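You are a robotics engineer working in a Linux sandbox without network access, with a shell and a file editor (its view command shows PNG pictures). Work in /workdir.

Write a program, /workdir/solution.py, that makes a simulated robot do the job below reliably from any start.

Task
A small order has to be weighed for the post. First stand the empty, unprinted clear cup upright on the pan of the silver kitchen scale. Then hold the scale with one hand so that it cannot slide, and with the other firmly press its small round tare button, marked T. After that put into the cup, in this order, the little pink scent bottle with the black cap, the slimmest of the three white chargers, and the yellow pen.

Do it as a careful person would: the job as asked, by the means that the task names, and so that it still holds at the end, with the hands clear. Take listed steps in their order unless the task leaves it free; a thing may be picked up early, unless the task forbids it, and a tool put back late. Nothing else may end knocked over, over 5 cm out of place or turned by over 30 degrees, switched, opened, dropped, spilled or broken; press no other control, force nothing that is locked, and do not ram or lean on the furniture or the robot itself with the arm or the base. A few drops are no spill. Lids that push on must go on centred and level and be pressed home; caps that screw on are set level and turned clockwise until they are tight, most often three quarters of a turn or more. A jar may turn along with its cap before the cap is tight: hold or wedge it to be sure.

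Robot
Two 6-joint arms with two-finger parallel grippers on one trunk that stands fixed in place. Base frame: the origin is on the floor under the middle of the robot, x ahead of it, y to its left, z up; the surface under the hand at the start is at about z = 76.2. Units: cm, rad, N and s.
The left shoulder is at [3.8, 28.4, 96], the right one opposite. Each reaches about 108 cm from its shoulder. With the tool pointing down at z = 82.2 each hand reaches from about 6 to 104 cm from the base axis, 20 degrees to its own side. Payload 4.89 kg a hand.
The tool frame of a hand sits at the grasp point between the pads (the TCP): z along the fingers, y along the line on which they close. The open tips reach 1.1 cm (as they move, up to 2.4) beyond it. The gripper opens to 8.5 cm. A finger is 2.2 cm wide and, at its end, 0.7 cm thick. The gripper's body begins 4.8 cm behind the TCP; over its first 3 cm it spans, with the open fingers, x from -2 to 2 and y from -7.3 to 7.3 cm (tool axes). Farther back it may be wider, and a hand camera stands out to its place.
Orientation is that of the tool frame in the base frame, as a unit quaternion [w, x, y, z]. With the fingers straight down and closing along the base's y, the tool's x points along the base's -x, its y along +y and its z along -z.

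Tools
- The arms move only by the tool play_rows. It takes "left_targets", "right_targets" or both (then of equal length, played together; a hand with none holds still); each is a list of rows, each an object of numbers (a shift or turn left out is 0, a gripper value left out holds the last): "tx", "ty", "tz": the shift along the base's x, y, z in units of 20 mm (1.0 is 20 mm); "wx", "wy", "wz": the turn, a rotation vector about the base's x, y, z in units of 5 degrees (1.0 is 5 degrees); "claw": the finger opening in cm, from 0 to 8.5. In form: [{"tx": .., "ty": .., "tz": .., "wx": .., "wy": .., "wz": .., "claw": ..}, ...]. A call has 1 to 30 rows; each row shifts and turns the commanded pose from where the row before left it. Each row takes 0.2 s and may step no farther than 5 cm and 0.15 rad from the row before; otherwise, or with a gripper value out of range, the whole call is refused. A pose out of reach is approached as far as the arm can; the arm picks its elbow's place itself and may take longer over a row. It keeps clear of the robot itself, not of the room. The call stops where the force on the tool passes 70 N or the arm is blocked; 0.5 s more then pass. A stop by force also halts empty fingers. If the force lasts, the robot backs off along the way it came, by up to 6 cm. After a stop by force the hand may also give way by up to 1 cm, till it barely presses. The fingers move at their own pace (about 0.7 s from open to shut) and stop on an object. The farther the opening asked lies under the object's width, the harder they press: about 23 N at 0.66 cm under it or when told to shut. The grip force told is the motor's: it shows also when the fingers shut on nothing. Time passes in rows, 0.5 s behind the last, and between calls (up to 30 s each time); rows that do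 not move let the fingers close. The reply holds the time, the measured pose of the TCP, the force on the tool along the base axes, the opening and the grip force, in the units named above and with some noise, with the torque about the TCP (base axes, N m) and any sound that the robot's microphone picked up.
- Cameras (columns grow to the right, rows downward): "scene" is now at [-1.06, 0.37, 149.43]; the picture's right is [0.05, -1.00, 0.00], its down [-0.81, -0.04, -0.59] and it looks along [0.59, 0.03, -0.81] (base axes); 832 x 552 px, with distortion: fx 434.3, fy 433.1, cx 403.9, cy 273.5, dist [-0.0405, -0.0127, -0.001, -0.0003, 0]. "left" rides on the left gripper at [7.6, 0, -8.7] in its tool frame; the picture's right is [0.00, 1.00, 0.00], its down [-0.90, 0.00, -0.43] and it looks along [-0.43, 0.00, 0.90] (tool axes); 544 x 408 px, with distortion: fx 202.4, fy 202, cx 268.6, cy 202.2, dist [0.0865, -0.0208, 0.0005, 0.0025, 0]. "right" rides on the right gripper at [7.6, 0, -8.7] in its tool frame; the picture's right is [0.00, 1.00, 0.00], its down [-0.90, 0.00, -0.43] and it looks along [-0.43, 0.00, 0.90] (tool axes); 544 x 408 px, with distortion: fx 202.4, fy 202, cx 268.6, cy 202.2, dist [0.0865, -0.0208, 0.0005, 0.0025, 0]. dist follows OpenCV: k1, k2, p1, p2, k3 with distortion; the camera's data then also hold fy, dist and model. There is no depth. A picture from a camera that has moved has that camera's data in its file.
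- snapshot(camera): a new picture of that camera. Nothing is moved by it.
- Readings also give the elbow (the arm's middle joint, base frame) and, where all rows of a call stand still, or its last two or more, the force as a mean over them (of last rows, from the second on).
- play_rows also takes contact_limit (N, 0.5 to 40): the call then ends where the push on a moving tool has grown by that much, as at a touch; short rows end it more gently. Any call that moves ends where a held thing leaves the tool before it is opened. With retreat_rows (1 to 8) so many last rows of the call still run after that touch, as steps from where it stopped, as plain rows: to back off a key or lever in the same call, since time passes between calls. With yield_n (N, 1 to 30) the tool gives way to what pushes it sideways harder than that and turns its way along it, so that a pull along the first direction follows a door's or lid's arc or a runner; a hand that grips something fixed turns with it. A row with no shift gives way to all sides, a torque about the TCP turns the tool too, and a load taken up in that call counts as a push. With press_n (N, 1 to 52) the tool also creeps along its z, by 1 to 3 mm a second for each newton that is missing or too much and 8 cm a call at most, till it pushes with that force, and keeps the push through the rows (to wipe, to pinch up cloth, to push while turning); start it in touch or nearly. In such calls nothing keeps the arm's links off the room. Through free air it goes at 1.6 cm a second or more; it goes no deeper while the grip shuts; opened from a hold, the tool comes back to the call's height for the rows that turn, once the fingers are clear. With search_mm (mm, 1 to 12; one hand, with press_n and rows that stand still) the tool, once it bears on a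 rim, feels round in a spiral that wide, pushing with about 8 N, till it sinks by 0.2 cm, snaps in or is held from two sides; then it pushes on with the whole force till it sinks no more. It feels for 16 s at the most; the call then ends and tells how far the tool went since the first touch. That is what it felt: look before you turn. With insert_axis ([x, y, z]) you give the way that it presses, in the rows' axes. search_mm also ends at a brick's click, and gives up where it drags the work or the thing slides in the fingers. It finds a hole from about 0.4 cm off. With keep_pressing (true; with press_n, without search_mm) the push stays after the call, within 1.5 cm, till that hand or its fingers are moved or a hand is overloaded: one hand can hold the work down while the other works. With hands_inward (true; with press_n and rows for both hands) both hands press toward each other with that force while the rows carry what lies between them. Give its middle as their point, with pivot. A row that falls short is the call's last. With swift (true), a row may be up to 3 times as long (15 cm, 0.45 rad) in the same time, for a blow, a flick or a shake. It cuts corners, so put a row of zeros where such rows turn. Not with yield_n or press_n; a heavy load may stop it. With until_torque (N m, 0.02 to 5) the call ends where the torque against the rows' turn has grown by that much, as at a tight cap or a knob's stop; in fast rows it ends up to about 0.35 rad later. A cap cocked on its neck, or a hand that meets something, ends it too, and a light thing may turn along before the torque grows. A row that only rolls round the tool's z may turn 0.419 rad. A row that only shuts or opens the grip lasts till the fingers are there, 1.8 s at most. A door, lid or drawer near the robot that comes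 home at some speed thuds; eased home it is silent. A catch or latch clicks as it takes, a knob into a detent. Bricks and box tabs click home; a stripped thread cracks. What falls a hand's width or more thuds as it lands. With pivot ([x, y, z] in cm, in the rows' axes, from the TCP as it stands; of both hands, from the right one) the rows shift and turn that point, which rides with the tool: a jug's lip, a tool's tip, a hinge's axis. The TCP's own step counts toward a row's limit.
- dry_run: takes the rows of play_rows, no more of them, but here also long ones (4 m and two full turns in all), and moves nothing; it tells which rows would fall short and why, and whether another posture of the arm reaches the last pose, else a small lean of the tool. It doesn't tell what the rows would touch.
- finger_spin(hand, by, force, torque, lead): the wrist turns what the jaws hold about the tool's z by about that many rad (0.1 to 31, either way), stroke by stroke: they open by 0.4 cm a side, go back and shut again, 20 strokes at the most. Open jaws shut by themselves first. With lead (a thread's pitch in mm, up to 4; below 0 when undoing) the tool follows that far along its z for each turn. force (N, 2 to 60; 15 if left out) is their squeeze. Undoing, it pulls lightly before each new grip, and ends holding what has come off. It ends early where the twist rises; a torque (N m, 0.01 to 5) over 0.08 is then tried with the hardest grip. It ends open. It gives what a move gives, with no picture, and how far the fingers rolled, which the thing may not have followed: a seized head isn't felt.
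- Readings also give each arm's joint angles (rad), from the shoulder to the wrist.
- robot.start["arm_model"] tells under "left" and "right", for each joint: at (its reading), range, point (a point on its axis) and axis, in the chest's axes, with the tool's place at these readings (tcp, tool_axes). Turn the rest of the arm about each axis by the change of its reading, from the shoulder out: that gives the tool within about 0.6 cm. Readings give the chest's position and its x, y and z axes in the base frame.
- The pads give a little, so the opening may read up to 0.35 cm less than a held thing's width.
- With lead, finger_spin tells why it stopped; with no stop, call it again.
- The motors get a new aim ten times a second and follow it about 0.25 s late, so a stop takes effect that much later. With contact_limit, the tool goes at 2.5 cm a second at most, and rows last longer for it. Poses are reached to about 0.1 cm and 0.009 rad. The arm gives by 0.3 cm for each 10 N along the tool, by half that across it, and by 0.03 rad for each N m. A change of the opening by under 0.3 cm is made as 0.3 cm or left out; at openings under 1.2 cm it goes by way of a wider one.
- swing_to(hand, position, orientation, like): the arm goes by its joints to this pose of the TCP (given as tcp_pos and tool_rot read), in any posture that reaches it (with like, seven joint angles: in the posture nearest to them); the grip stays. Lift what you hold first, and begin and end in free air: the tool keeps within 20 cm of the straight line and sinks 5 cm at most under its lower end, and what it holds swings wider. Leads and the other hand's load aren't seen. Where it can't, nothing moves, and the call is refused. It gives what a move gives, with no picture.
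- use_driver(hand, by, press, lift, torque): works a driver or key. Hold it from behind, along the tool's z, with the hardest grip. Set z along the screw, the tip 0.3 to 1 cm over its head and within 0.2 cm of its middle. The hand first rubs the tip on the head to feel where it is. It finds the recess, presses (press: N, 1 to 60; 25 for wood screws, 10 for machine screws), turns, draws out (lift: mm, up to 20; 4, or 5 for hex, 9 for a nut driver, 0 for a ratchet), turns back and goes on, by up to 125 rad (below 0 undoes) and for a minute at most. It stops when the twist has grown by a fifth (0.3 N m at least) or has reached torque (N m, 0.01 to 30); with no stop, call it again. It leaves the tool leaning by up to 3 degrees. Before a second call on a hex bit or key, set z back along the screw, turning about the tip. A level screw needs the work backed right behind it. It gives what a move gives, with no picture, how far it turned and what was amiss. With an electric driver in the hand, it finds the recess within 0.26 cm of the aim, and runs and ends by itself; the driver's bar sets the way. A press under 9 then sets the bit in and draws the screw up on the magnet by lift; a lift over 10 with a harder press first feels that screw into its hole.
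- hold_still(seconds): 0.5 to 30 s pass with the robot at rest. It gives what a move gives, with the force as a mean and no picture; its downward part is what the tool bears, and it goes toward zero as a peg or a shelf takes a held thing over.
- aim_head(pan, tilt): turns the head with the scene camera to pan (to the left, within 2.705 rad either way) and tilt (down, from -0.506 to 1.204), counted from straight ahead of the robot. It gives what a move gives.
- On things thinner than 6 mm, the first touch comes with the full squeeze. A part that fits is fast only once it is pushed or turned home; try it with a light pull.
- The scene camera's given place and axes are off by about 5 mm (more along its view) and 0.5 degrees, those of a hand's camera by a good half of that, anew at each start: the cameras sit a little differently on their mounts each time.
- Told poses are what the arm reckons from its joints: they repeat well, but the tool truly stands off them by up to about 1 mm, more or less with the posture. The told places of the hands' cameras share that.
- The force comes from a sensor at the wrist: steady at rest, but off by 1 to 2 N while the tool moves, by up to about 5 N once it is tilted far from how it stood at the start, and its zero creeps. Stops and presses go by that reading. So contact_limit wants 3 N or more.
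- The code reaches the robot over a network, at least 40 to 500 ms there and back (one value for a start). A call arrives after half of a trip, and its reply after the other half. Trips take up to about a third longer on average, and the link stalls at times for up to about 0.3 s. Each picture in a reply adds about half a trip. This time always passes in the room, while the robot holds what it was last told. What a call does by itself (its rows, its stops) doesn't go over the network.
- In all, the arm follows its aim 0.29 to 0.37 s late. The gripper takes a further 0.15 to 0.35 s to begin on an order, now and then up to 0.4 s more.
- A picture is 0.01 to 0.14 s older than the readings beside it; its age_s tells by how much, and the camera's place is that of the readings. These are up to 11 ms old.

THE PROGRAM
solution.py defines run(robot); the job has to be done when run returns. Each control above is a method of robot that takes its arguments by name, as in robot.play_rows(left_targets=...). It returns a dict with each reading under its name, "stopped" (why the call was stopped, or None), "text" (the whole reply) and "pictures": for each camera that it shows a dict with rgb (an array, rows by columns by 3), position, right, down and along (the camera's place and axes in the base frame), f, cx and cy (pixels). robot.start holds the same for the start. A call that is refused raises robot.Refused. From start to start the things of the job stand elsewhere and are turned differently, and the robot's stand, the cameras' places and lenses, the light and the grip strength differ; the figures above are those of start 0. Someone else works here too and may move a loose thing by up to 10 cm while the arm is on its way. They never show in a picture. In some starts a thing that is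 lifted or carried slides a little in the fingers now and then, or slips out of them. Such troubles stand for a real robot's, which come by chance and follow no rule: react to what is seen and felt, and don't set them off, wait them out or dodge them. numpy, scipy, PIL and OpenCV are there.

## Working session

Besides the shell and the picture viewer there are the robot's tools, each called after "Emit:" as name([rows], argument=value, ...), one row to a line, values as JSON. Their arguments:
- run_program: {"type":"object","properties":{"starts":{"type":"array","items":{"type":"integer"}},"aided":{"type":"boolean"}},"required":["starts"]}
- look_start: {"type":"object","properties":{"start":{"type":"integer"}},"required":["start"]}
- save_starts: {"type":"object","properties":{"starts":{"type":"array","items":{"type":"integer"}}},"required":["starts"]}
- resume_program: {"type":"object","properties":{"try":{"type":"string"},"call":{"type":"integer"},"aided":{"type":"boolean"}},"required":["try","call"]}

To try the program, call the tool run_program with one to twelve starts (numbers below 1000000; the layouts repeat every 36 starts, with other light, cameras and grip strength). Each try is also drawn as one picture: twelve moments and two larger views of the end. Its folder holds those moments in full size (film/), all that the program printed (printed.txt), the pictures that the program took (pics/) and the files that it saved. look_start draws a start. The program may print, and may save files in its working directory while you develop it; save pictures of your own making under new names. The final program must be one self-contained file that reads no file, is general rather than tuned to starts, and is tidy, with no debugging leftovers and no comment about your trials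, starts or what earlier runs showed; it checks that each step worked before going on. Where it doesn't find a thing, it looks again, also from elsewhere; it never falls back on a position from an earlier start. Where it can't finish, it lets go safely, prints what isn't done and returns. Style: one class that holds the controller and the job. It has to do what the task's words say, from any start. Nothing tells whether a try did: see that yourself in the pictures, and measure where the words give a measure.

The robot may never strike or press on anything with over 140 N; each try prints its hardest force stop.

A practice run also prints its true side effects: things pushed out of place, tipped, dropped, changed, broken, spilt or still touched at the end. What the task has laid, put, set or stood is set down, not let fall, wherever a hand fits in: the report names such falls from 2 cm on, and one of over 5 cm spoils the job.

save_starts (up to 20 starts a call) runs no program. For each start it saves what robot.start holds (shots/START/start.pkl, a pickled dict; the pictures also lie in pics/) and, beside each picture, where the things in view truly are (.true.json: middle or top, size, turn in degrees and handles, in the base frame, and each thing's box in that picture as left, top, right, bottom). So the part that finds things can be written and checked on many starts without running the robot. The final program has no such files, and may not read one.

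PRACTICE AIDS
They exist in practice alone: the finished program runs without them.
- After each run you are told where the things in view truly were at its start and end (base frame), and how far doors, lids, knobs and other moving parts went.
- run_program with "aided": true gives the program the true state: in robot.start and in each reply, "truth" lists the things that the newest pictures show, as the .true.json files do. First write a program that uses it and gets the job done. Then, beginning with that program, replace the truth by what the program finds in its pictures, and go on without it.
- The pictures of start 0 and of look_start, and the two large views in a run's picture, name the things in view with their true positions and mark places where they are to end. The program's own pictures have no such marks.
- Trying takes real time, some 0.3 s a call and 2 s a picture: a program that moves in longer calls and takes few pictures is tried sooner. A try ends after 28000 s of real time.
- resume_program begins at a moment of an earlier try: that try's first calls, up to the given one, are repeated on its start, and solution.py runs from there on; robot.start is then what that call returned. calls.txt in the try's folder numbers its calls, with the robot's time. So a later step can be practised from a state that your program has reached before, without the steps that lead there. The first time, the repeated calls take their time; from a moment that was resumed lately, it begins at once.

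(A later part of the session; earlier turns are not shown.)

Emit:
run_program(starts=[319,388,466,575,1241,1142,1143,1144,1145,1146], aided=true)

```text
start 319: the program ran to its end; ended at 492 s after 217 calls; force stops 0; side effects: none; picture: runs/039_start319/film.png
truly, at the start (base frame, cm): plain clear cup middle [31.0, -36.4, 82.9], turned 58.0 degrees; kitchen scale pan top [37.2, 5.2, 78.0], turned 178.0 degrees; kitchen scale middle [37.3, 7.0, 77.1], turned 178.0 degrees; kitchen scale tare button middle [32.1, 15.8, 78.1], slid to -0.0 (shut 0.0, open 0.2); pink scent bottle middle [83.4, 37.2, 79.2], turned -90.0 degrees; slim white charger middle [59.7, 29.1, 79.6], turned 180.0 degrees; yellow pen middle [92.5, 29.9, 84.4], turned -91.0 degrees; spray button middle [80.7, 32.0, 98.0], slid to -0.0 (shut 0.0, open 0.6); big white charger middle [66.5, 25.9, 81.2], turned -149.0 degrees; charger cable plug middle [70.1, 28.0, 81.2], turned -149.0 degrees; big mostly teal gum bag middle [65.0, 44.2, 82.5], turned -90.0 degrees; short coiled cable middle [67.7, 27.2, 79.2], turned -50.0 degrees; small white charger middle [59.3, 20.4, 80.5], turned 80.0 degrees; long coiled cable middle [58.5, 20.0, 80.0], turned -90.0 degrees; vitamin box middle [70.0, 17.2, 81.4], turned -93.0 degrees; purple power bank middle [64.8, 27.2, 77.6], turned -90.0 degrees
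truly, at the end (base frame, cm): plain clear cup middle [37.8, 4.9, 84.7], turned 50.0 degrees; kitchen scale middle [37.3, 7.0, 77.1], turned 178.0 degrees; kitchen scale tare button middle [32.1, 15.8, 78.1], slid to -0.0 (shut 0.0, open 0.2); pink scent bottle middle [37.4, 3.5, 81.5], turned -82.0 degrees; slim white charger middle [39.0, 5.8, 80.8], turned 119.0 degrees; yellow pen middle [36.8, 8.3, 86.1], turned 83.0 degrees; big mostly teal gum bag middle [65.0, 44.2, 82.5], turned -90.0 degrees; gum packet middle [66.1, 62.5, 82.3], turned -62.0 degrees; calculator middle [57.0, -58.0, 77.2], turned -98.0 degrees; flat empty bag middle [56.1, -44.0, 76.4]; gum packet middle [69.2, 61.0, 82.5], turned -72.0 degrees; gum packet middle [63.3, 59.0, 78.3], turned 150.0 degrees; gum packet middle [62.8, 64.2, 79.5], turned -74.0 degrees; gum packet middle [68.0, 61.9, 81.2], turned 140.0 degrees; gum packet middle [65.7, 64.2, 80.3], turned 118.0 degrees; gum packet middle [61.1, 65.5, 78.3], turned -159.0 degrees
truly, parts that move: kitchen scale tare button slides from 0 (shut) to 2 (open) mm: -0 at the start, -0 to -0 on the way, -0 at the end; spray button slides from 0 (shut) to 6 (open) mm: -0 at the start, -0 to -0 on the way, -0 at the end
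The order is weighed.

start 388: the program ran to its end; ended at 553 s after 215 calls; force stops 0; side effects: none; picture: runs/039_start388/film.png
truly, at the start (base frame, cm): plain clear cup middle [28.8, -36.0, 82.9], turned 125.0 degrees; kitchen scale pan top [31.0, 0.4, 78.0], turned -155.0 degrees; kitchen scale middle [30.2, 2.0, 77.1], turned -155.0 degrees; kitchen scale tare button middle [21.6, 7.4, 78.1], slid to -0.0 (shut 0.0, open 0.2); pink scent bottle middle [83.4, 37.2, 79.2], turned -90.0 degrees; slim white charger middle [59.7, 29.1, 79.6], turned 180.0 degrees; yellow pen middle [92.5, 29.9, 84.4], turned -91.0 degrees; spray button middle [80.7, 32.0, 98.0], slid to -0.0 (shut 0.0, open 0.6); small white charger middle [59.3, 20.4, 80.5], turned 80.0 degrees; big white charger middle [66.5, 25.8, 81.2], turned -149.0 degrees; long coiled cable middle [58.5, 20.0, 80.0], turned -90.0 degrees; charger cable plug middle [70.1, 28.0, 81.2], turned -149.0 degrees; narrow coiled cable middle [53.7, 22.5, 78.4], turned 90.0 degrees; magenta basket middle [62.7, 21.4, 79.9], turned -90.0 degrees; vitamin box middle [70.0, 17.2, 81.4], turned -93.0 degrees; short coiled cable middle [67.7, 27.2, 79.2], turned -50.0 degrees
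truly, at the end (base frame, cm): plain clear cup middle [30.6, 0.7, 84.7], turned 125.0 degrees; kitchen scale middle [30.2, 2.0, 77.1], turned -155.0 degrees; kitchen scale tare button middle [21.6, 7.4, 78.1], slid to -0.0 (shut 0.0, open 0.2); pink scent bottle middle [32.5, -0.3, 81.4], turned -40.0 degrees; slim white charger middle [30.4, 1.1, 79.4], turned 56.0 degrees; yellow pen middle [33.2, 1.4, 85.7], turned -160.0 degrees; big mostly teal gum bag middle [65.1, 44.1, 82.5], turned -90.0 degrees; gum packet middle [66.2, 62.5, 82.3], turned -62.0 degrees; calculator middle [57.0, -58.0, 77.2], turned -98.0 degrees; flat empty bag middle [56.1, -44.0, 76.4]; gum packet middle [69.2, 61.0, 82.5], turned -72.0 degrees; gum packet middle [63.3, 59.0, 78.3], turned 150.0 degrees; gum packet middle [62.9, 64.2, 79.5], turned -74.0 degrees; gum packet middle [68.1, 61.9, 81.2], turned 140.0 degrees; gum packet middle [65.7, 64.2, 80.3], turned 118.0 degrees; gum packet middle [61.1, 65.5, 78.3], turned -159.0 degrees
truly, parts that move: kitchen scale tare button slides from 0 (shut) to 2 (open) mm: -0 at the start, -0 to -0 on the way, -0 at the end; spray button slides from 0 (shut) to 6 (open) mm: -0 at the start, -0 to -0 on the way, -0 at the end
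The order is weighed.

start 466: the program ran to its end; ended at 593 s after 255 calls; force stops 0; side effects: none; picture: runs/039_start466/film.png
truly, at the start (base frame, cm): plain clear cup middle [35.4, -41.4, 82.9], turned 140.0 degrees; kitchen scale pan top [32.8, 2.8, 78.0], turned -1.0 degrees; kitchen scale middle [32.8, 1.0, 77.1], turned -1.0 degrees; kitchen scale tare button middle [38.1, -7.7, 78.1], slid to -0.0 (shut 0.0, open 0.2); pink scent bottle middle [83.4, 37.2, 79.2], turned -90.0 degrees; slim white charger middle [59.7, 29.1, 79.6], turned 180.0 degrees; yellow pen middle [92.5, 29.9, 84.4], turned -91.0 degrees; spray button middle [80.7, 32.0, 98.0], slid to -0.0 (shut 0.0, open 0.6); small white charger middle [59.3, 20.4, 80.5], turned 80.0 degrees; long coiled cable middle [58.5, 20.0, 80.0], turned -90.0 degrees; narrow coiled cable middle [53.7, 22.5, 78.4], turned 90.0 degrees; big white charger middle [66.5, 25.8, 81.2], turned -149.0 degrees; flat white case middle [54.4, 22.8, 77.3], turned -90.0 degrees; magenta basket middle [62.7, 21.4, 79.9], turned -90.0 degrees; vitamin box middle [70.0, 17.2, 81.4], turned -93.0 degrees; silver tin middle [60.4, 17.8, 77.9], turned -90.0 degrees
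truly, at the end (base frame, cm): plain clear cup middle [32.2, -1.0, 84.7], turned 120.0 degrees; kitchen scale middle [32.8, 1.0, 77.1], turned -1.0 degrees; kitchen scale tare button middle [38.1, -7.7, 78.1], slid to -0.0 (shut 0.0, open 0.2); pink scent bottle middle [33.1, -0.4, 81.5], turned -7.0 degrees; slim white charger middle [31.0, -2.4, 81.4], turned -97.0 degrees; yellow pen middle [30.2, 0.6, 85.6], turned -142.0 degrees; big mostly teal gum bag middle [65.1, 44.1, 82.5], turned -90.0 degrees; gum packet middle [66.2, 62.5, 82.3], turned -62.0 degrees; calculator middle [57.0, -58.0, 77.2], turned -98.0 degrees; flat empty bag middle [56.1, -44.0, 76.4]; gum packet middle [69.2, 61.0, 82.5], turned -72.0 degrees; gum packet middle [63.3, 59.0, 78.3], turned 150.0 degrees; gum packet middle [62.9, 64.2, 79.5], turned -74.0 degrees; gum packet middle [68.1, 61.9, 81.2], turned 140.0 degrees; gum packet middle [65.7, 64.2, 80.3], turned 118.0 degrees; gum packet middle [61.1, 65.5, 78.3], turned -159.0 degrees
truly, parts that move: kitchen scale tare button slides from 0 (shut) to 2 (open) mm: -0 at the start, -0 to -0 on the way, -0 at the end; spray button slides from 0 (shut) to 6 (open) mm: -0 at the start, -0 to -0 on the way, -0 at the end
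Could not yet put the yellow pen into the cup: the yellow pen is not in the cup.
Could not yet put the yellow pen into the cup: the fingers did not shut on the yellow pen.
The order is weighed.

start 575: the program ran to its end; ended at 451 s after 218 calls; force stops 0; side effects: none; picture: runs/039_start575/film.png
truly, at the start (base frame, cm): plain clear cup middle [43.6, -30.2, 82.9], turned -71.0 degrees; kitchen scale pan top [39.9, 6.6, 78.0], turned -28.0 degrees; kitchen scale middle [39.0, 5.0, 77.1], turned -28.0 degrees; kitchen scale tare button middle [39.7, -5.2, 78.1], slid to -0.0 (shut 0.0, open 0.2); pink scent bottle middle [88.4, 42.2, 79.2], turned -90.0 degrees; slim white charger middle [64.7, 34.1, 79.6], turned 180.0 degrees; yellow pen middle [97.5, 34.9, 84.4], turned -91.0 degrees; spray button middle [85.7, 37.0, 98.0], slid to -0.0 (shut 0.0, open 0.6); big white charger middle [71.5, 30.9, 81.2], turned -149.0 degrees; charger cable plug middle [75.1, 33.0, 81.2], turned -149.0 degrees; small white charger middle [64.3, 25.4, 80.5], turned 80.0 degrees; long coiled cable middle [63.5, 25.0, 80.0], turned -90.0 degrees; short coiled cable middle [72.7, 32.2, 79.2], turned -50.0 degrees; vitamin box middle [75.0, 22.2, 81.4], turned -93.0 degrees; magenta basket middle [67.7, 26.4, 79.9], turned -90.0 degrees; narrow coiled cable middle [58.7, 27.5, 78.4], turned 90.0 degrees
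truly, at the end (base frame, cm): plain clear cup middle [39.9, 6.8, 84.7], turned -66.0 degrees; kitchen scale pan top [39.9, 6.6, 78.0], turned -28.0 degrees; kitchen scale middle [39.0, 5.0, 77.1], turned -28.0 degrees; kitchen scale tare button middle [39.7, -5.2, 78.1], slid to -0.0 (shut 0.0, open 0.2); pink scent bottle middle [41.7, 5.7, 81.4], turned -34.0 degrees; slim white charger middle [39.6, 7.2, 79.4], turned 58.0 degrees; yellow pen middle [42.4, 7.4, 85.7], turned -143.0 degrees; big mostly teal gum bag middle [70.0, 49.2, 82.5], turned -90.0 degrees; calculator middle [62.0, -53.0, 77.2], turned -98.0 degrees; black mouse middle [62.2, 40.1, 78.0], turned -87.0 degrees; flat empty bag middle [61.1, -39.0, 76.4]; gum packet middle [71.1, 67.5, 82.3], turned -62.0 degrees; gum packet middle [68.3, 64.0, 78.3], turned 150.0 degrees; gum packet middle [67.8, 69.2, 79.5], turned -74.0 degrees; gum packet middle [74.2, 66.0, 82.5], turned -72.0 degrees; gum packet middle [72.4, 60.0, 78.3], turned -130.0 degrees
truly, parts that move: kitchen scale tare button slides from 0 (shut) to 2 (open) mm: -0 at the start, -0 to -0 on the way, -0 at the end; spray button slides from 0 (shut) to 6 (open) mm: -0 at the start, -0 to -0 on the way, -0 at the end
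The order is weighed.

start 1241: the program ran to its end; ended at 614 s after 253 calls; force stops 0; side effects: none; picture: runs/039_start1241/film.png
truly, at the start (base frame, cm): plain clear cup middle [96.5, -48.7, 82.9], turned 147.0 degrees; kitchen scale pan top [72.1, -19.4, 78.0], turned 141.0 degrees; kitchen scale middle [73.3, -18.0, 77.1], turned 141.0 degrees; kitchen scale tare button middle [74.4, -7.8, 78.1], slid to -0.0 (shut 0.0, open 0.2); pink scent bottle middle [82.2, 42.9, 79.2], turned -45.0 degrees; slim white charger middle [71.1, 20.4, 79.6], turned -135.0 degrees; yellow pen middle [93.8, 44.1, 84.4], turned -46.0 degrees; spray button middle [83.9, 37.3, 98.0], slid to -0.0 (shut 0.0, open 0.6); big mostly teal gum bag middle [64.3, 34.8, 82.5], turned -45.0 degrees; black mouse middle [65.1, 22.8, 78.0], turned -42.0 degrees; big white charger middle [78.3, 22.9, 81.2], turned -104.0 degrees; narrow coiled cable middle [71.6, 11.5, 78.4], turned 135.0 degrees; small white charger middle [77.0, 13.9, 80.5], turned 125.0 degrees; long coiled cable middle [76.7, 13.1, 80.0], turned -45.0 degrees; charger cable plug middle [79.2, 26.9, 81.2], turned -104.0 degrees; flat white case middle [71.8, 12.2, 77.3], turned -45.0 degrees
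truly, at the end (base frame, cm): plain clear cup middle [72.3, -19.6, 84.7], turned 146.0 degrees; kitchen scale pan top [72.1, -19.4, 78.0], turned 141.0 degrees; kitchen scale middle [73.3, -18.0, 77.1], turned 141.0 degrees; kitchen scale tare button middle [74.4, -7.8, 78.1], slid to -0.0 (shut 0.0, open 0.2); pink scent bottle middle [74.1, -20.6, 81.4], turned -32.0 degrees; slim white charger middle [71.7, -19.4, 79.4], turned -126.0 degrees; yellow pen middle [75.2, -19.2, 86.7], turned -60.0 degrees; part filled bag middle [52.8, 56.6, 82.4]; gum packet middle [52.1, 48.6, 82.3], turned -17.0 degrees; gum packet middle [55.3, 49.7, 82.5], turned -27.0 degrees; gum packet middle [48.8, 52.3, 80.7], turned -75.0 degrees; gum packet middle [51.7, 56.1, 80.9], turned 115.0 degrees; gum packet middle [50.6, 49.4, 80.3], turned 163.0 degrees; gum packet middle [58.5, 50.9, 81.9], turned -165.0 degrees; gum packet middle [45.3, 56.2, 80.5], turned -127.0 degrees; gum packet middle [53.6, 56.8, 80.9], turned -65.0 degrees
truly, parts that move: kitchen scale tare button slides from 0 (shut) to 2 (open) mm: -0 at the start, -0 to -0 on the way, -0 at the end; spray button slides from 0 (shut) to 6 (open) mm: -0 at the start, -0 to -0 on the way, -0 at the end
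Could not yet stand the cup on the scale: the cup has moved.
The order is weighed.

start 1142: the program ran to its end; ended at 463 s after 223 calls; force stops 0; side effects: none; picture: runs/039_start1142/film.png
truly, at the start (base frame, cm): 
truly, at the end (base frame, cm): plain clear cup middle [41.0, 7.7, 84.7], turned -27.0 degrees; kitchen scale pan top [39.8, 8.1, 78.0], turned -162.0 degrees; kitchen scale middle [39.2, 9.8, 77.1], turned -162.0 degrees; kitchen scale tare button middle [31.3, 16.2, 78.1], slid to -0.0 (shut 0.0, open 0.2); pink scent bottle middle [38.9, 7.3, 81.4], turned -79.0 degrees; slim white charger middle [41.4, 7.7, 79.7], turned 79.0 degrees; yellow pen middle [42.1, 7.6, 85.2], turned -132.0 degrees; big mostly teal gum bag middle [70.0, 44.2, 82.5], turned -90.0 degrees; calculator middle [62.0, -58.0, 77.2], turned -98.0 degrees; flat empty bag middle [61.1, -44.0, 76.4]; gum packet middle [71.1, 62.5, 82.3], turned -62.0 degrees; gum packet middle [68.3, 59.0, 78.3], turned 150.0 degrees; gum packet middle [67.8, 64.2, 79.5], turned -74.0 degrees; gum packet middle [74.2, 61.0, 82.5], turned -72.0 degrees; gum packet middle [66.1, 65.5, 78.3], turned -159.0 degrees; gum packet middle [70.7, 64.2, 80.3], turned 118.0 degrees
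truly, parts that move: kitchen scale tare button slides from 0 (shut) to 2 (open) mm: -0 at the start, -0 to 2 on the way, -0 at the end; spray button slides from 0 (shut) to 6 (open) mm: -0 at the start, -0 to -0 on the way, -0 at the end
The order is weighed.

start 1143: the program ran to its end; ended at 480 s after 216 calls; force stops 0; side effects: none; picture: runs/039_start1143/film.png
truly, at the start (base frame, cm): plain clear cup middle [25.6, -28.2, 82.9], turned -164.0 degrees; kitchen scale pan top [29.9, 11.5, 78.0], turned -21.0 degrees; kitchen scale middle [29.2, 9.8, 77.1], turned -21.0 degrees; kitchen scale tare button middle [31.2, -0.2, 78.1], slid to -0.0 (shut 0.0, open 0.2); pink scent bottle middle [83.4, 37.2, 79.2], turned -90.0 degrees; slim white charger middle [59.7, 29.1, 79.6], turned 180.0 degrees; yellow pen middle [92.5, 29.9, 84.4], turned -91.0 degrees; spray button middle [80.7, 32.0, 98.0], slid to -0.0 (shut 0.0, open 0.6); big mostly teal gum bag middle [65.0, 44.2, 82.5], turned -90.0 degrees; black mouse middle [57.2, 35.1, 78.0], turned -87.0 degrees; big white charger middle [66.5, 25.9, 81.2], turned -149.0 degrees; small white charger middle [59.3, 20.4, 80.5], turned 80.0 degrees; long coiled cable middle [58.5, 20.0, 80.0], turned -90.0 degrees; charger cable plug middle [70.1, 28.0, 81.2], turned -149.0 degrees; narrow coiled cable middle [53.7, 22.5, 78.4], turned 90.0 degrees; gum packet middle [52.7, -17.9, 76.9], turned -93.0 degrees
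truly, at the end (base frame, cm): plain clear cup middle [29.6, 11.6, 84.7], turned -161.0 degrees; kitchen scale pan top [29.9, 11.5, 78.0], turned -21.0 degrees; kitchen scale middle [29.2, 9.8, 77.1], turned -21.0 degrees; kitchen scale tare button middle [31.2, -0.2, 78.1], slid to -0.0 (shut 0.0, open 0.2); pink scent bottle middle [30.8, 12.3, 81.4], turned -21.0 degrees; slim white charger middle [29.8, 9.9, 81.2], turned -22.0 degrees; yellow pen middle [28.3, 11.7, 85.2], turned 73.0 degrees; big mostly teal gum bag middle [65.0, 44.2, 82.5], turned -90.0 degrees; gum packet middle [66.1, 62.5, 82.3], turned -62.0 degrees; calculator middle [57.0, -58.0, 77.2], turned -98.0 degrees; flat empty bag middle [56.1, -44.0, 76.4]; gum packet middle [69.2, 61.0, 82.5], turned -72.0 degrees; gum packet middle [63.3, 59.0, 78.3], turned 150.0 degrees; gum packet middle [62.8, 64.2, 79.5], turned -74.0 degrees; gum packet middle [68.0, 61.9, 81.2], turned 140.0 degrees; gum packet middle [65.7, 64.2, 80.3], turned 118.0 degrees
truly, parts that move: kitchen scale tare button slides from 0 (shut) to 2 (open) mm: -0 at the start, -0 to -0 on the way, -0 at the end; spray button slides from 0 (shut) to 6 (open) mm: -0 at the start, -0 to -0 on the way, -0 at the end
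The order is weighed.

start 1144: the program ran to its end; ended at 661 s after 286 calls; force stops 0; side effects: none; picture: runs/039_start1144/film.png
truly, at the start (base frame, cm): plain clear cup middle [28.8, -36.0, 82.9], turned 125.0 degrees; kitchen scale pan top [31.0, 0.4, 78.0], turned -155.0 degrees; kitchen scale middle [30.2, 2.0, 77.1], turned -155.0 degrees; kitchen scale tare button middle [21.6, 7.4, 78.1], slid to -0.0 (shut 0.0, open 0.2); pink scent bottle middle [83.4, 37.2, 79.2], turned -90.0 degrees; slim white charger middle [59.7, 29.1, 79.6], turned 180.0 degrees; yellow pen middle [92.5, 29.9, 84.4], turned -91.0 degrees; spray button middle [80.7, 32.0, 98.0], slid to -0.0 (shut 0.0, open 0.6); small white charger middle [59.3, 20.4, 80.5], turned 80.0 degrees; big white charger middle [66.5, 25.9, 81.2], turned -149.0 degrees; long coiled cable middle [58.5, 20.0, 80.0], turned -90.0 degrees; charger cable plug middle [70.1, 28.0, 81.2], turned -149.0 degrees; narrow coiled cable middle [53.7, 22.5, 78.4], turned 90.0 degrees; vitamin box middle [70.0, 17.2, 81.4], turned -93.0 degrees; magenta basket middle [62.7, 21.4, 79.9], turned -90.0 degrees; short coiled cable middle [67.7, 27.2, 79.2], turned -50.0 degrees
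truly, at the end (base frame, cm): plain clear cup middle [30.7, 0.3, 84.7], turned 127.0 degrees; kitchen scale pan top [31.0, 0.4, 78.0], turned -155.0 degrees; kitchen scale middle [30.2, 2.0, 77.1], turned -155.0 degrees; kitchen scale tare button middle [21.6, 7.4, 78.1], slid to -0.0 (shut 0.0, open 0.2); pink scent bottle middle [32.5, 1.3, 81.4], turned -34.0 degrees; slim white charger middle [29.7, -0.6, 81.4], turned -48.0 degrees; yellow pen middle [31.3, -0.1, 85.2], turned -163.0 degrees; big mostly teal gum bag middle [65.0, 44.2, 82.5], turned -90.0 degrees; gum packet middle [66.1, 62.5, 82.3], turned -62.0 degrees; calculator middle [57.0, -58.0, 77.2], turned -98.0 degrees; flat empty bag middle [56.1, -44.0, 76.4]; gum packet middle [69.2, 61.0, 82.5], turned -72.0 degrees; gum packet middle [63.3, 59.0, 78.3], turned 150.0 degrees; gum packet middle [62.8, 64.2, 79.5], turned -74.0 degrees; gum packet middle [68.0, 61.9, 81.2], turned 140.0 degrees; gum packet middle [65.7, 64.2, 80.3], turned 118.0 degrees
truly, parts that move: kitchen scale tare button slides from 0 (shut) to 2 (open) mm: -0 at the start, -0 to -0 on the way, -0 at the end; spray button slides from 0 (shut) to 6 (open) mm: -0 at the start, -0 to -0 on the way, -0 at the end
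The order is weighed.

start 1145: the program ran to its end; ended at 522 s after 226 calls; force stops 0; side effects: none; picture: runs/039_start1145/film.png
truly, at the start (base frame, cm): 
truly, at the end (base frame, cm): plain clear cup middle [37.9, 10.3, 84.7], turned -103.0 degrees; kitchen scale pan top [38.0, 10.3, 78.0], turned -136.0 degrees; kitchen scale middle [36.8, 11.6, 77.1], turned -136.0 degrees; kitchen scale tare button middle [26.9, 14.0, 78.1], slid to -0.0 (shut 0.0, open 0.2); pink scent bottle middle [38.4, 10.0, 81.3], turned -27.0 degrees; slim white charger middle [38.9, 12.2, 81.5], turned 170.0 degrees; yellow pen middle [39.3, 8.9, 85.4], turned -150.0 degrees; big mostly teal gum bag middle [70.0, 49.2, 82.5], turned -90.0 degrees; calculator middle [62.0, -53.0, 77.2], turned -98.0 degrees; black mouse middle [62.2, 40.1, 78.0], turned -87.0 degrees; flat empty bag middle [61.1, -39.0, 76.4]; gum packet middle [71.1, 67.5, 82.3], turned -62.0 degrees; gum packet middle [68.3, 64.0, 78.3], turned 150.0 degrees; gum packet middle [67.8, 69.2, 79.5], turned -74.0 degrees; gum packet middle [74.2, 66.0, 82.5], turned -72.0 degrees; gum packet middle [72.4, 60.0, 78.3], turned -130.0 degrees
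truly, parts that move: kitchen scale tare button slides from 0 (shut) to 2 (open) mm: -0 at the start, -0 to -0 on the way, -0 at the end; spray button slides from 0 (shut) to 6 (open) mm: -0 at the start, -0 to -0 on the way, -0 at the end
The order is weighed.

start 1146: the program ran to its end; ended at 403 s after 215 calls; force stops 0; side effects: none; picture: runs/039_start1146/film.png
truly, at the start (base frame, cm): plain clear cup middle [26.8, -24.2, 82.9], turned -35.0 degrees; kitchen scale pan top [32.9, 7.7, 78.0], turned 73.0 degrees; kitchen scale middle [34.6, 7.2, 77.1], turned 73.0 degrees; kitchen scale tare button middle [44.4, 9.9, 78.1], slid to -0.0 (shut 0.0, open 0.2); pink scent bottle middle [83.4, 37.2, 79.2], turned -90.0 degrees; slim white charger middle [59.7, 29.1, 79.6], turned 180.0 degrees; yellow pen middle [92.5, 29.9, 84.4], turned -91.0 degrees; gum packet middle [52.7, -17.9, 76.9], turned -93.0 degrees; gum packet middle [55.6, -17.9, 76.9], turned -92.0 degrees; gum packet middle [52.7, -12.0, 76.9], turned -81.0 degrees; gum packet middle [58.5, -17.9, 76.9], turned -97.0 degrees; gum packet middle [55.6, -12.0, 76.9], turned -83.0 degrees; white gum tray middle [57.0, -12.0, 77.7], turned -90.0 degrees; gum packet middle [58.5, -12.0, 76.9], turned -92.0 degrees; gum packet middle [61.4, -17.9, 76.9], turned -94.0 degrees; gum packet middle [61.4, -12.0, 76.9], turned -95.0 degrees
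truly, at the end (base frame, cm): plain clear cup middle [32.8, 7.7, 84.7], turned -34.0 degrees; kitchen scale middle [34.6, 7.2, 77.1], turned 73.0 degrees; kitchen scale tare button middle [44.4, 9.9, 78.1], slid to -0.0 (shut 0.0, open 0.2); pink scent bottle middle [74.9, 34.5, 77.5], turned -78.0 degrees; slim white charger middle [59.6, 29.4, 79.6], turned -179.0 degrees; yellow pen middle [92.5, 29.9, 84.4], turned -91.0 degrees; big mostly teal gum bag middle [64.3, 44.0, 81.3]; gum packet middle [66.1, 62.5, 82.3], turned -62.0 degrees; calculator middle [57.0, -58.0, 77.2], turned -98.0 degrees; flat empty bag middle [56.1, -44.0, 76.4]; gum packet middle [69.2, 61.0, 82.5], turned -72.0 degrees; gum packet middle [63.3, 59.0, 78.3], turned 150.0 degrees; gum packet middle [62.8, 64.2, 79.5], turned -74.0 degrees; gum packet middle [68.0, 61.9, 81.2], turned 140.0 degrees; gum packet middle [65.7, 64.2, 80.3], turned 118.0 degrees; gum packet middle [61.1, 65.5, 78.3], turned -159.0 degrees
truly, parts that move: kitchen scale tare button slides from 0 (shut) to 2 (open) mm: -0 at the start, -0 to -0 on the way, -0 at the end; spray button slides from 0 (shut) to 6 (open) mm: -0 at the start, -0 to -0 on the way, -0 at the end
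Could not yet put the pink scent bottle into the cup: the pink scent bottle slipped out of the fingers.
Could not yet put the pink scent bottle into the cup: something is above the pink scent bottle.
Could not yet put the pink scent bottle into the cup: something is in the way at the pink scent bottle.
Could not yet put the pink scent bottle into the cup: something is above the pink scent bottle.
Could not yet put the pink scent bottle into the cup: something is in the way at the pink scent bottle.
Could not yet put the pink scent bottle into the cup: something is in the way at the pink scent bottle.
Not done: put the pink scent bottle into the cup; put the slim white charger into the cup; put the yellow pen into the cup.
```

```bash
cd /workdir && awk '/STEP put the yellow/{p=1} p' runs/039_start466/log.txt | cut -c1-210 | grep -v '^   snap' | tail -90
```

```text
STEP put the yellow pen into the cup
go r [48.0 -52.0 112.0] [-0.01 -0.0 -1.0] e0.05 F [-0.6 -0.2 0.1] w 8.48 t 389.5 
      TRUTH plain clear cup [32.2 0.4 84.7] -> [32.1 0.1 84.7] 139.0 0
      TRUTH pink scent bottle [32.3 1.1 81.5] -> [32.8 1.1 81.5] -12.0 30
      TRUTH slim white charger [59.7 29.1 79.6] -> [31.2 -1.4 81.4] -63.0 90
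DETECT yellow pen 12 0.83 [93.03 28.92 89.74] [0.12 -0.2 0.97] | 0.38 [86.87 -11.63 85.24] [-0.33 0.93 0.16] | 0.29 [87.76 1.77 85.25] [0.37 -0.93 -0.0] | 0.28 [89.46 -3.75 85.36] [-0.32 0.95 0.06] | 0.20 [90.6
go l [87.99 24.62 105.0] [0.43 -0.07 -0.9] e0.12 F [0.4 -0.3 -1.0] w 8.53 t 402.6 
go l [88.88 30.55 105.0] [0.43 -0.07 -0.9] e0.11 F [1.0 -0.5 -0.7] w 8.53 t 404.2 
go l [83.49 28.33 105.0] [0.44 -0.06 -0.9] e0.09 F [0.6 -0.1 -0.6] w 8.53 t 405.8 
      TRUTH big white charger [66.5 25.8 81.2] -> [66.1 25.8 81.2] -150.0 0
DETECT yellow pen 3 0.91 [92.92 28.97 89.84] [0.12 -0.19 0.97] | 0.14 [99.8 27.1 84.33] [-0.65 0.29 0.71]
PLAN cost 0.38
GRASP yellow pen 0.91 [92.92 28.97 89.84] [0.12 -0.19 0.97] -> [92.21 28.29 91.15] z [0.42 0.41 -0.81] y [-0.43 0.88 0.22] w 1.1 cost 0.38
go l [93.63 26.02 105.0] [0.41 0.4 -0.82] e0.13 F [0.4 -1.9 0.2] w 2.99 t 419.1 
go l [93.63 26.02 102.85] [0.41 0.41 -0.81] e0.10 F [0.4 -1.9 0.5] w 2.99 t 420.2 
go l [92.75 27.44 95.54] [0.41 0.41 -0.81] e0.11 F [0.1 -1.7 0.6] w 2.99 t 424.0 
HOVER 0.72 [93.04 28.95 89.72]
go l [92.75 27.61 94.57] [0.42 0.41 -0.81] e0.04 F [0.5 -1.8 0.6] w 2.99 t 425.9 
go l [92.33 28.27 91.15] [0.41 0.41 -0.81] e0.12 F [0.3 -1.7 0.5] w 2.99 t 428.1 
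grip left 0 1.09 41.8 [0.4, -1.8, 0.4]
go l [93.94 25.88 103.84] [0.41 0.41 -0.81] e0.08 F [0.5 -1.7 0.1] w 1.09 t 432.8 
RELEASE [-1.6 -1.06 1.68] z [0.35 -0.35 -0.87] spot [-1.82 -1.05] fall 0.0
go l [93.87 25.9 107.51] [0.41 0.41 -0.81] e0.12 F [0.0 -1.8 0.1] w 1.09 t 434.7 
go l [74.18 9.46 109.16] [0.41 0.41 -0.81] e0.07 F [0.6 -1.5 0.1] w 1.09 t 437.5 
go l [30.49 -0.98 109.16] [0.36 -0.35 -0.86] e0.06 F [1.2 0.2 -1.3] w 1.09 t 441.3 
go l [30.49 -0.98 109.16] [0.36 -0.35 -0.86] e0.07 F [0.9 0.3 -1.4] w 1.09 t 442.4 
TRACK clear cup 0.18 0.66 [32.02 0.24 91.52]
go l [30.42 -0.82 109.16] [0.35 -0.35 -0.87] e0.07 F [0.9 0.6 -1.3] w 1.09 t 443.8 
go l [30.42 -0.82 93.01] [0.35 -0.35 -0.87] e0.09 F [0.4 0.1 1.8] w 1.09 t 475.0 
grip left 1.89 1.85 0.1 [0.7, 0.2, -0.9]
go l [30.44 -0.78 101.91] [0.35 -0.35 -0.87] e0.02 F [0.6 0.1 -1.5] w 1.85 t 478.8 
go l [30.46 -0.79 105.0] [0.35 -0.35 -0.87] e0.02 F [0.3 -0.1 -1.8] w 1.85 t 480.1 
go l [48.0 52.0 112.0] [0.0 -0.01 -1.0] e0.05 F [-0.2 -0.3 0.8] w 8.53 t 483.9 
go r [28.82 -4.38 105.0] [-0.0 0.01 -1.0] e0.07 F [-0.7 -0.5 0.0] w 8.48 t 487.7 
go r [33.57 -8.06 105.0] [-0.0 0.0 -1.0] e0.05 F [-1.1 0.0 0.1] w 8.48 t 489.4 
go r [28.13 -10.17 105.0] [0.0 0.0 -1.0] e0.10 F [-0.1 0.0 0.1] w 8.48 t 490.9 
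DETECT scale 3 0.72 [32.66 0.86 78.0] [1.0 -0.02 0.0] | 0.51 [32.78 4.5 78.0] [1.0 -0.03 -0.0] | 0.32 [7.81 -9.51 78.0] [0.49 0.87 0.0]
DETECT clear cup 3 0.48 [32.08 0.09 91.53]  | 0.13 [33.24 10.13 91.88]  | 0.12 [39.83 6.9 91.03] 
DISPLAY 1 max 0.33 width [4.0] diff 0.2
DETECT yellow pen 3 0.47 [31.1 6.52 88.67] [-0.2 -0.52 0.83] | 0.24 [32.42 10.03 83.6] [-0.2 -0.57 0.8] | 0.00 [40.15 -8.09 77.17] [-0.08 -0.98 -0.19]
TROUBLE RuntimeError('the yellow pen is not in the cup')
go l [48.0 52.0 112.0] [0.0 0.0 -1.0] e0.05 F [-0.2 -0.1 0.1] w 8.53 t 501.4 
go r [48.0 -52.0 112.0] [-0.0 -0.0 -1.0] e0.03 F [-0.4 -0.2 0.0] w 8.48 t 504.7 
STEP put the yellow pen into the cup
go r [28.83 -4.41 105.0] [0.01 -0.01 -1.0] e0.09 F [0.0 -0.6 -0.2] w 8.48 t 508.5 
go r [33.57 -8.09 105.0] [-0.01 0.01 -1.0] e0.06 F [-0.8 0.0 -0.2] w 8.48 t 510.1 
go r [28.13 -10.2 105.0] [0.01 -0.0 -1.0] e0.09 F [0.1 0.0 0.3] w 8.48 t 511.8 
DETECT scale 3 0.72 [32.66 0.87 78.0] [1.0 -0.02 0.0] | 0.44 [9.13 -9.9 78.0] [-0.0 1.0 0.0]
DETECT clear cup 3 0.48 [32.08 0.1 91.53]  | 0.14 [33.4 10.55 91.37]  | 0.11 [39.65 6.61 91.45] 
DISPLAY 1 max 0.36 width [4.0] diff 0.22
DETECT yellow pen 3 0.43 [31.18 6.73 88.22] [-0.19 -0.5 0.85] | 0.26 [30.58 4.75 89.4] [-0.27 -0.96 0.1]
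go r [48.0 -52.0 112.0] [0.0 0.01 -1.0] e0.15 F [-0.5 0.1 -0.3] w 8.48 t 524.3 
      TRUTH yellow pen [92.5 29.9 84.4] -> [30.0 1.2 85.5] -156.0 25
go l [28.57 1.79 105.0] [-0.0 -0.0 -1.0] e0.09 F [-0.3 -0.4 0.9] w 8.53 t 529.4 
go l [33.45 5.27 105.0] [-0.0 0.0 -1.0] e0.14 F [-0.3 0.2 0.7] w 8.53 t 531.8 
go l [28.11 7.6 105.0] [0.01 -0.0 -1.0] e0.08 F [-0.2 -0.1 0.6] w 8.53 t 533.3 
DETECT yellow pen 3 0.79 [30.23 3.39 90.47] [0.03 0.41 0.91] | 0.15 [34.12 -2.41 77.35] [0.39 0.43 0.81] | 0.11 [31.12 -1.58 75.87] [0.26 0.55 0.79]
PLAN cost 5.04
GRASP yellow pen 0.79 [30.23 3.39 90.47] [0.03 0.41 0.91] -> [30.28 4.07 91.95] z [-0.03 -0.41 -0.91] y [-0.03 0.91 -0.41] w 1.1 cost 5.04
go l [30.69 9.04 105.0] [-0.04 -0.42 -0.91] e0.07 F [0.0 0.9 -0.4] w 2.99 t 550.6 
go l [30.69 9.04 102.86] [-0.03 -0.42 -0.91] e0.03 F [0.4 0.8 0.2] w 2.99 t 551.6 
go l [30.44 5.93 96.04] [-0.03 -0.41 -0.91] e0.06 F [0.1 1.6 -0.1] w 2.99 t 555.4 
HOVER 0.7 [30.3 3.35 90.15]
go l [30.47 5.48 95.13] [-0.03 -0.41 -0.91] e0.06 F [0.2 0.8 -0.3] w 2.99 t 557.2 
go l [30.35 4.03 91.95] [-0.03 -0.41 -0.91] e0.10 F [0.4 1.1 -0.1] w 2.99 t 559.4 
grip left 0 1.72 42.4 [0.5, 1.1, 2.4]
grip left 3.0 2.99 0.0 [0.8, 1.0, 0.3]
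go l [30.69 9.04 102.86] [-0.03 -0.42 -0.91] e0.04 F [0.2 1.1 -0.6] w 2.99 t 570.1 
TROUBLE RuntimeError('the fingers did not shut on the yellow pen')
go r [48.0 -52.0 112.0] [0.0 0.01 -1.0] e0.07 F [-0.6 -0.5 0.0] w 8.48 t 571.1 
go l [30.67 9.05 105.0] [-0.03 -0.42 -0.91] e0.11 F [0.7 1.1 -0.4] w 2.99 t 572.1 
go l [48.0 52.0 112.0] [-0.0 -0.0 -1.0] e0.13 F [0.1 -0.2 0.6] w 2.99 t 575.3 
STEP put the yellow pen into the cup
go r [28.83 -4.4 105.0] [0.0 0.01 -1.0] e0.10 F [0.0 -0.3 0.4] w 8.48 t 579.1 
go r [33.57 -8.08 105.0] [-0.0 0.0 -1.0] e0.06 F [-0.7 -0.1 -0.4] w 8.48 t 580.7 
go r [28.14 -10.19 105.0] [0.0 -0.01 -1.0] e0.05 F [-0.7 -0.1 -0.1] w 8.48 t 582.3 
DETECT scale 3 0.72 [32.66 0.85 78.0] [1.0 -0.02 0.0] | 0.32 [7.81 -10.07 78.0] [0.49 0.87 0.0]
DETECT clear cup 3 0.46 [32.19 -1.1 91.62]  | 0.12 [33.16 9.48 91.4]  | 0.12 [26.85 -1.31 89.67] 
DISPLAY 1 max 0.35 width [3.95] diff 0.2
DETECT yellow pen 3 0.48 [31.01 4.38 90.56] [-0.21 -0.52 0.83] | 0.07 [33.68 10.79 81.74] [-0.24 0.2 0.95]
STEP draw the hands back
go r [48.0 -52.0 112.0] [-0.0 -0.0 -1.0] e0.09 F [-0.5 0.1 0.2] w 8.48 t 593.3 
END t 593.3 cpu 180.55
```

```bash
cd /workdir && awk '/STEP put the pink/{p=1} p' runs/039_start1146/log.txt | cut -c1-230 | grep -v '^   snap' | grep -v '^go .*e0.0[0-9] F \[-\?[01]\.[0-9]* -\?[01]\.[0-9]* -\?[01]\.[0-9]*\] w 8' | head -120
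```

```text
STEP put the pink scent bottle into the cup
go l [48.0 52.0 112.0] [-0.0 -0.01 -1.0] e0.10 F [-0.2 -0.1 0.0] w 8.51 t 188.1 
      TRUTH plain clear cup [26.8 -24.2 82.9] -> [32.8 7.7 84.7] -34.0 0
DETECT pink scent bottle 12 0.75 [83.61 37.5 79.24] [-0.01 -0.02 1.0] | 0.13 [63.13 26.25 79.13] [-0.22 -0.2 0.95] | 0.04 [81.82 32.78 75.99] [0.77 0.09 -0.63] | 0.04 [59.54 27.36 79.05] [0.84 -0.42 0.34] | 0.01 [71.77 44.13 82.24
DETECT pink scent bottle 3 0.72 [83.45 37.44 79.47] [-0.04 -0.02 1.0] | 0.09 [68.85 28.99 77.94] [0.18 0.34 0.92] | 0.07 [77.07 33.29 81.5] [-0.59 0.25 0.77]
PLAN cost 0.5
GRASP pink scent bottle 0.72 [83.45 37.44 79.47] [-0.04 -0.02 1.0] -> [83.01 38.21 84.8] z [0.18 -0.53 -0.83] y [0.96 0.26 0.04] w 2.5 cost 0.5
go l [82.58 37.93 105.0] [0.17 -0.53 -0.83] e0.09 F [0.2 1.8 0.9] w 4.45 t 215.3 
go l [82.58 37.93 96.79] [0.18 -0.54 -0.82] e0.14 F [0.3 1.8 1.1] w 4.45 t 216.7 
go l [82.85 38.1 89.29] [0.18 -0.54 -0.83] e0.09 F [-0.1 2.1 0.8] w 4.45 t 220.5 
HOVER 0.77 [83.44 37.42 79.28]
go l [82.88 38.11 88.29] [0.18 -0.54 -0.82] e0.05 F [0.2 1.7 1.2] w 4.45 t 222.3 
go l [83.01 38.19 84.8] [0.18 -0.53 -0.83] e0.10 F [0.2 2.0 1.2] w 4.45 t 224.5 
grip left 0 2.55 24.0 [0.1, 1.9, 1.4]
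go l [82.95 38.14 88.84] [0.18 -0.53 -0.83] e0.07 F [0.2 2.0 0.3] w 2.55 t 227.7 
RELEASE [1.11 -0.46 -0.69] z [0.43 -0.25 -0.87] spot [1.3 -0.75] fall 3.66
go l [82.89 38.15 109.36] [0.18 -0.53 -0.82] e5.77 F [0.1 2.0 0.7] w 0.0 t 230.0 stopped in row 6 (left hand): the held thing left the tool; the commanded pose is now the measured one
TROUBLE RuntimeError('the pink scent bottle slipped out of the fingers')
go r [48.0 -52.0 112.0] [0.0 0.0 -1.0] e0.07 F [0.2 0.2 -0.6] w 0.0 t 231.0 
go l [82.89 38.14 105.0] [0.18 -0.54 -0.83] e0.05 F [0.3 1.8 0.6] w 0.0 t 232.0 
go l [48.0 52.0 112.0] [0.01 0.0 -1.0] e0.02 F [-0.3 -0.2 0.1] w 0.0 t 235.3 
STEP put the pink scent bottle into the cup
      TRUTH pink scent bottle [83.4 37.2 79.2] -> [74.9 34.5 77.5] -78.0 90
DETECT pink scent bottle 3 0.89 [74.92 34.7 77.58] [-0.98 -0.21 0.03] | 0.07 [69.24 29.3 77.55] [0.04 0.25 0.97] | 0.02 [80.06 31.67 77.54] [-0.93 0.36 0.09]
PLAN cost 11.06
GRASP pink scent bottle 0.89 [74.92 34.7 77.58] [-0.98 -0.21 0.03] -> [71.87 34.05 79.09] z [0.44 0.09 -0.9] y [-0.21 0.98 0.0] w 2.5 cost 11.06
go l [71.87 34.05 105.0] [0.44 0.09 -0.89] e0.14 F [-1.2 -1.0 -0.1] w 4.37 t 254.3 
go l [71.87 34.05 91.09] [0.44 0.1 -0.89] e0.08 F [-0.8 -1.2 0.0] w 4.37 t 256.1 
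go l [71.87 34.05 83.59] [0.44 0.1 -0.89] e1.32 F [-1.0 -1.4 -0.2] w 4.41 t 259.6 touch
go l [71.87 34.05 91.09] [0.44 0.1 -0.89] e0.09 F [-0.6 -1.4 -0.1] w 4.41 t 261.4 
TROUBLE RuntimeError('something is above the pink scent bottle')
go r [48.0 -52.0 112.0] [0.0 0.0 -1.0] e0.04 F [-0.1 0.4 -0.5] w 0.0 t 262.4 
go l [71.8 34.06 105.0] [0.44 0.1 -0.89] e0.04 F [-1.1 -1.3 -0.6] w 4.41 t 264.2 
go l [48.0 52.0 112.0] [0.01 0.0 -1.0] e0.08 F [-0.3 0.1 -0.2] w 4.37 t 266.6 
STEP put the pink scent bottle into the cup
DETECT pink scent bottle 3 0.75 [74.92 34.72 77.52] [-0.98 -0.2 -0.02] | 0.26 [61.6 26.8 81.37] [-0.68 0.35 0.64]
PLAN cost 21.15
GRASP pink scent bottle 0.75 [74.92 34.72 77.52] [-0.98 -0.2 -0.02] -> [72.27 34.17 79.07] z [0.19 0.04 -0.98] y [-0.2 0.98 0.0] w 2.5 cost 21.15
go l [72.27 34.17 105.0] [0.18 0.04 -0.98] e0.05 F [-0.5 -0.3 -0.4] w 4.37 t 287.3 
go l [72.27 34.17 91.07] [0.19 0.04 -0.98] e0.04 F [-0.2 -0.4 0.2] w 4.37 t 289.1 
go l [72.27 34.17 83.57] [0.19 0.04 -0.98] e0.09 F [0.0 -2.3 1.8] w 4.45 t 292.9 
HOVER 0.49 [75.2 34.69 77.03]
go l [72.55 34.14 82.57] [0.19 0.04 -0.98] e0.84 F [-0.1 -0.4 -0.3] w 4.37 t 294.6 touch
go l [72.55 34.14 79.07] [0.19 0.04 -0.98] e3.87 F [-0.6 -0.1 -0.1] w 4.37 t 295.9 touch
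go l [72.27 34.17 91.07] [0.19 0.04 -0.98] e0.05 F [-0.6 -0.5 -0.3] w 4.37 t 297.9 
TROUBLE RuntimeError('something is in the way at the pink scent bottle')
go r [48.0 -52.0 112.0] [0.0 0.0 -1.0] e0.04 F [-0.2 0.0 0.2] w 0.0 t 298.9 
go l [72.32 34.15 105.0] [0.19 0.04 -0.98] e0.07 F [-0.1 -0.4 -0.7] w 4.37 t 300.7 
go l [48.0 52.0 112.0] [0.0 0.0 -1.0] e0.09 F [-0.3 -0.2 0.0] w 4.37 t 303.1 
STEP put the pink scent bottle into the cup
      TRUTH big mostly teal gum bag [65.0 44.2 82.5] -> [64.3 44.0 81.3] None None
      TRUTH vitamin box [70.0 17.3 81.4] -> [70.1 17.6 81.4] -92.0 0
DETECT pink scent bottle 3 0.69 [75.16 34.78 77.1] [-0.98 -0.2 -0.04] | 0.28 [62.77 25.99 78.54] [-0.6 0.33 0.73] | 0.12 [63.1 29.01 80.91] [-0.24 -0.23 0.94]
PLAN cost 26.98
GRASP pink scent bottle 0.69 [75.16 34.78 77.1] [-0.98 -0.2 -0.04] -> [73.25 34.09 79.16] z [0.46 0.28 -0.84] y [-0.2 0.96 0.21] w 2.5 cost 26.98
go l [73.25 34.09 105.0] [0.45 0.28 -0.85] e0.11 F [-2.0 -1.8 -0.6] w 4.41 t 321.9 
go l [73.25 34.09 91.16] [0.45 0.28 -0.85] e0.09 F [-1.7 -2.2 -0.1] w 4.41 t 323.7 
go l [73.25 34.09 83.66] [0.46 0.27 -0.85] e1.88 F [-4.1 -1.8 0.8] w 4.45 t 327.1 touch
go l [73.25 34.09 91.16] [0.45 0.28 -0.85] e0.04 F [-2.0 -2.3 -0.6] w 4.41 t 328.7 
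TROUBLE RuntimeError('something is above the pink scent bottle')
go r [48.0 -52.0 112.0] [0.0 0.0 -1.0] e0.04 F [0.3 -0.1 -0.4] w 0.0 t 329.7 
go l [73.27 34.12 105.0] [0.45 0.28 -0.85] e0.04 F [-2.1 -2.2 -0.3] w 4.45 t 331.5 
go l [48.0 52.0 112.0] [0.01 0.0 -1.0] e0.09 F [-0.2 0.0 0.2] w 4.41 t 333.9 
STEP put the pink scent bottle into the cup
DETECT pink scent bottle 3 0.70 [75.12 34.73 77.14] [-0.98 -0.19 -0.03] | 0.27 [62.54 26.05 78.67] [-0.64 0.35 0.68] | 0.12 [63.81 29.11 80.9] [-0.25 -0.18 0.95]
PLAN cost 25.99
GRASP pink scent bottle 0.7 [75.12 34.73 77.14] [-0.98 -0.19 -0.03] -> [72.45 34.2 78.87] z [0.2 0.04 -0.98] y [-0.19 0.98 0.0] w 2.5 cost 25.99
go l [72.45 34.2 105.0] [0.2 0.04 -0.98] e0.05 F [-1.0 -0.5 0.1] w 4.45 t 353.8 
go l [72.45 34.2 90.87] [0.2 0.03 -0.98] e0.01 F [-0.3 -0.4 -0.1] w 4.45 t 355.6 
go l [72.45 34.2 83.37] [0.2 0.03 -0.98] e0.07 F [-0.3 -0.3 0.2] w 4.45 t 359.4 
HOVER 0.44 [75.28 34.71 76.94]
go l [72.6 34.18 82.37] [0.2 0.03 -0.98] e0.12 F [-0.4 -0.2 0.1] w 4.45 t 361.0 
go l [72.6 34.18 78.87] [0.2 0.03 -0.98] e3.16 F [-0.4 -0.1 -0.2] w 4.48 t 362.2 touch
go l [72.45 34.2 90.87] [0.2 0.03 -0.98] e0.05 F [-0.3 -0.1 -0.2] w 4.48 t 364.3 
TROUBLE RuntimeError('something is in the way at the pink scent bottle')
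go r [48.0 -52.0 112.0] [0.0 0.0 -1.0] e0.04 F [0.4 -0.2 -0.2] w 0.0 t 365.2 
go l [72.48 34.23 105.0] [0.2 0.03 -0.98] e0.05 F [-0.6 -0.4 -0.4] w 4.48 t 367.0 
go l [48.0 52.0 112.0] [0.01 -0.0 -1.0] e0.06 F [-0.5 0.0 -0.1] w 4.45 t 369.4 
STEP put the pink scent bottle into the cup
DETECT pink scent bottle 3 0.62 [75.12 34.78 77.17] [-0.98 -0.18 -0.04] | 0.28 [62.85 25.92 78.18] [-0.61 0.33 0.72] | 0.14 [64.04 29.5 79.7] [-0.14 -0.01 0.99]
PLAN cost 30.4
GRASP pink scent bottle 0.62 [75.12 34.78 77.17] [-0.98 -0.18 -0.04] -> [72.42 34.27 78.88] z [0.21 0.04 -0.98] y [-0.18 0.98 0.0] w 2.5 cost 30.4
go l [72.42 34.27 105.0] [0.21 0.04 -0.98] e0.07 F [-0.4 -0.2 -0.4] w 4.41 t 387.2 
go l [72.42 34.27 90.88] [0.21 0.04 -0.98] e0.04 F [-0.5 -0.4 0.5] w 4.41 t 389.0 
go l [72.42 34.27 83.38] [0.21 0.04 -0.98] e0.13 F [-0.8 0.0 0.1] w 4.41 t 392.8 
HOVER 0.43 [75.36 34.74 76.79]
go l [72.67 34.24 82.38] [0.21 0.04 -0.98] e0.04 F [-0.5 -0.5 0.5] w 4.41 t 394.5 
go l [72.67 34.24 78.88] [0.21 0.04 -0.98] e3.18 F [-0.3 -0.3 -0.1] w 4.41 t 395.7 touch
go l [72.42 34.27 90.88] [0.21 0.04 -0.98] e0.06 F [-0.6 -0.3 -0.1] w 4.41 t 397.7 
TROUBLE RuntimeError('something is in the way at the pink scent bottle')
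go r [48.0 -52.0 112.0] [0.0 0.0 -1.0] e0.04 F [0.5 0.6 0.1] w 0.0 t 398.7 
go l [72.39 34.28 105.0] [0.21 0.04 -0.98] e0.06 F [-0.2 -0.1 -0.4] w 4.41 t 400.5 
go l [48.0 52.0 112.0] [0.0 -0.01 -1.0] e0.05 F [-0.5 -0.1 0.2] w 4.41 t 402.9 
STEP draw the hands back
END t 402.9 cpu 121.81
```

```bash
cd /workdir && for r in runs/0*; do if [ -f $r/printed.txt ]; then n=$(grep -c -i "slipped" $r/printed.txt); if [ "$n" != 0 ]; then echo "$r: $(grep -i slipped $r/printed.txt | sed 's/.*: the //' | sed 's/ slipped.*//' | tr '\n' ';')"; fi; fi; done; for b in 011 012 013 015 016 019 020 021 023 025 027 036 039; do echo -n "$b:$(ls -d runs/${b}_* 2>/dev/null | wc -l) "; done
```

```text
runs/013_start3: pink scent bottle;
runs/015_start1052: pink scent bottle;
runs/019_start1062: slim white charger;
runs/019_start1065: slim white charger;
runs/020_start1076: pink scent bottle;
runs/021_start1111: clear cup;
runs/021_start1115: slim white charger;
runs/022_start1116: slim white charger;
runs/022_start1120: clear cup;
runs/025_start1136: slim white charger;
runs/025_start1139: clear cup;
runs/025_start1205: pink scent bottle;
runs/027_start117: slim white charger;
runs/027_start575: pink scent bottle;
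runs/039_start1146: pink scent bottle;
011:8 012:2 013:4 015:12 016:1 019:12 020:12 021:10 023:1 025:10 027:10 036:3 039:10 
```

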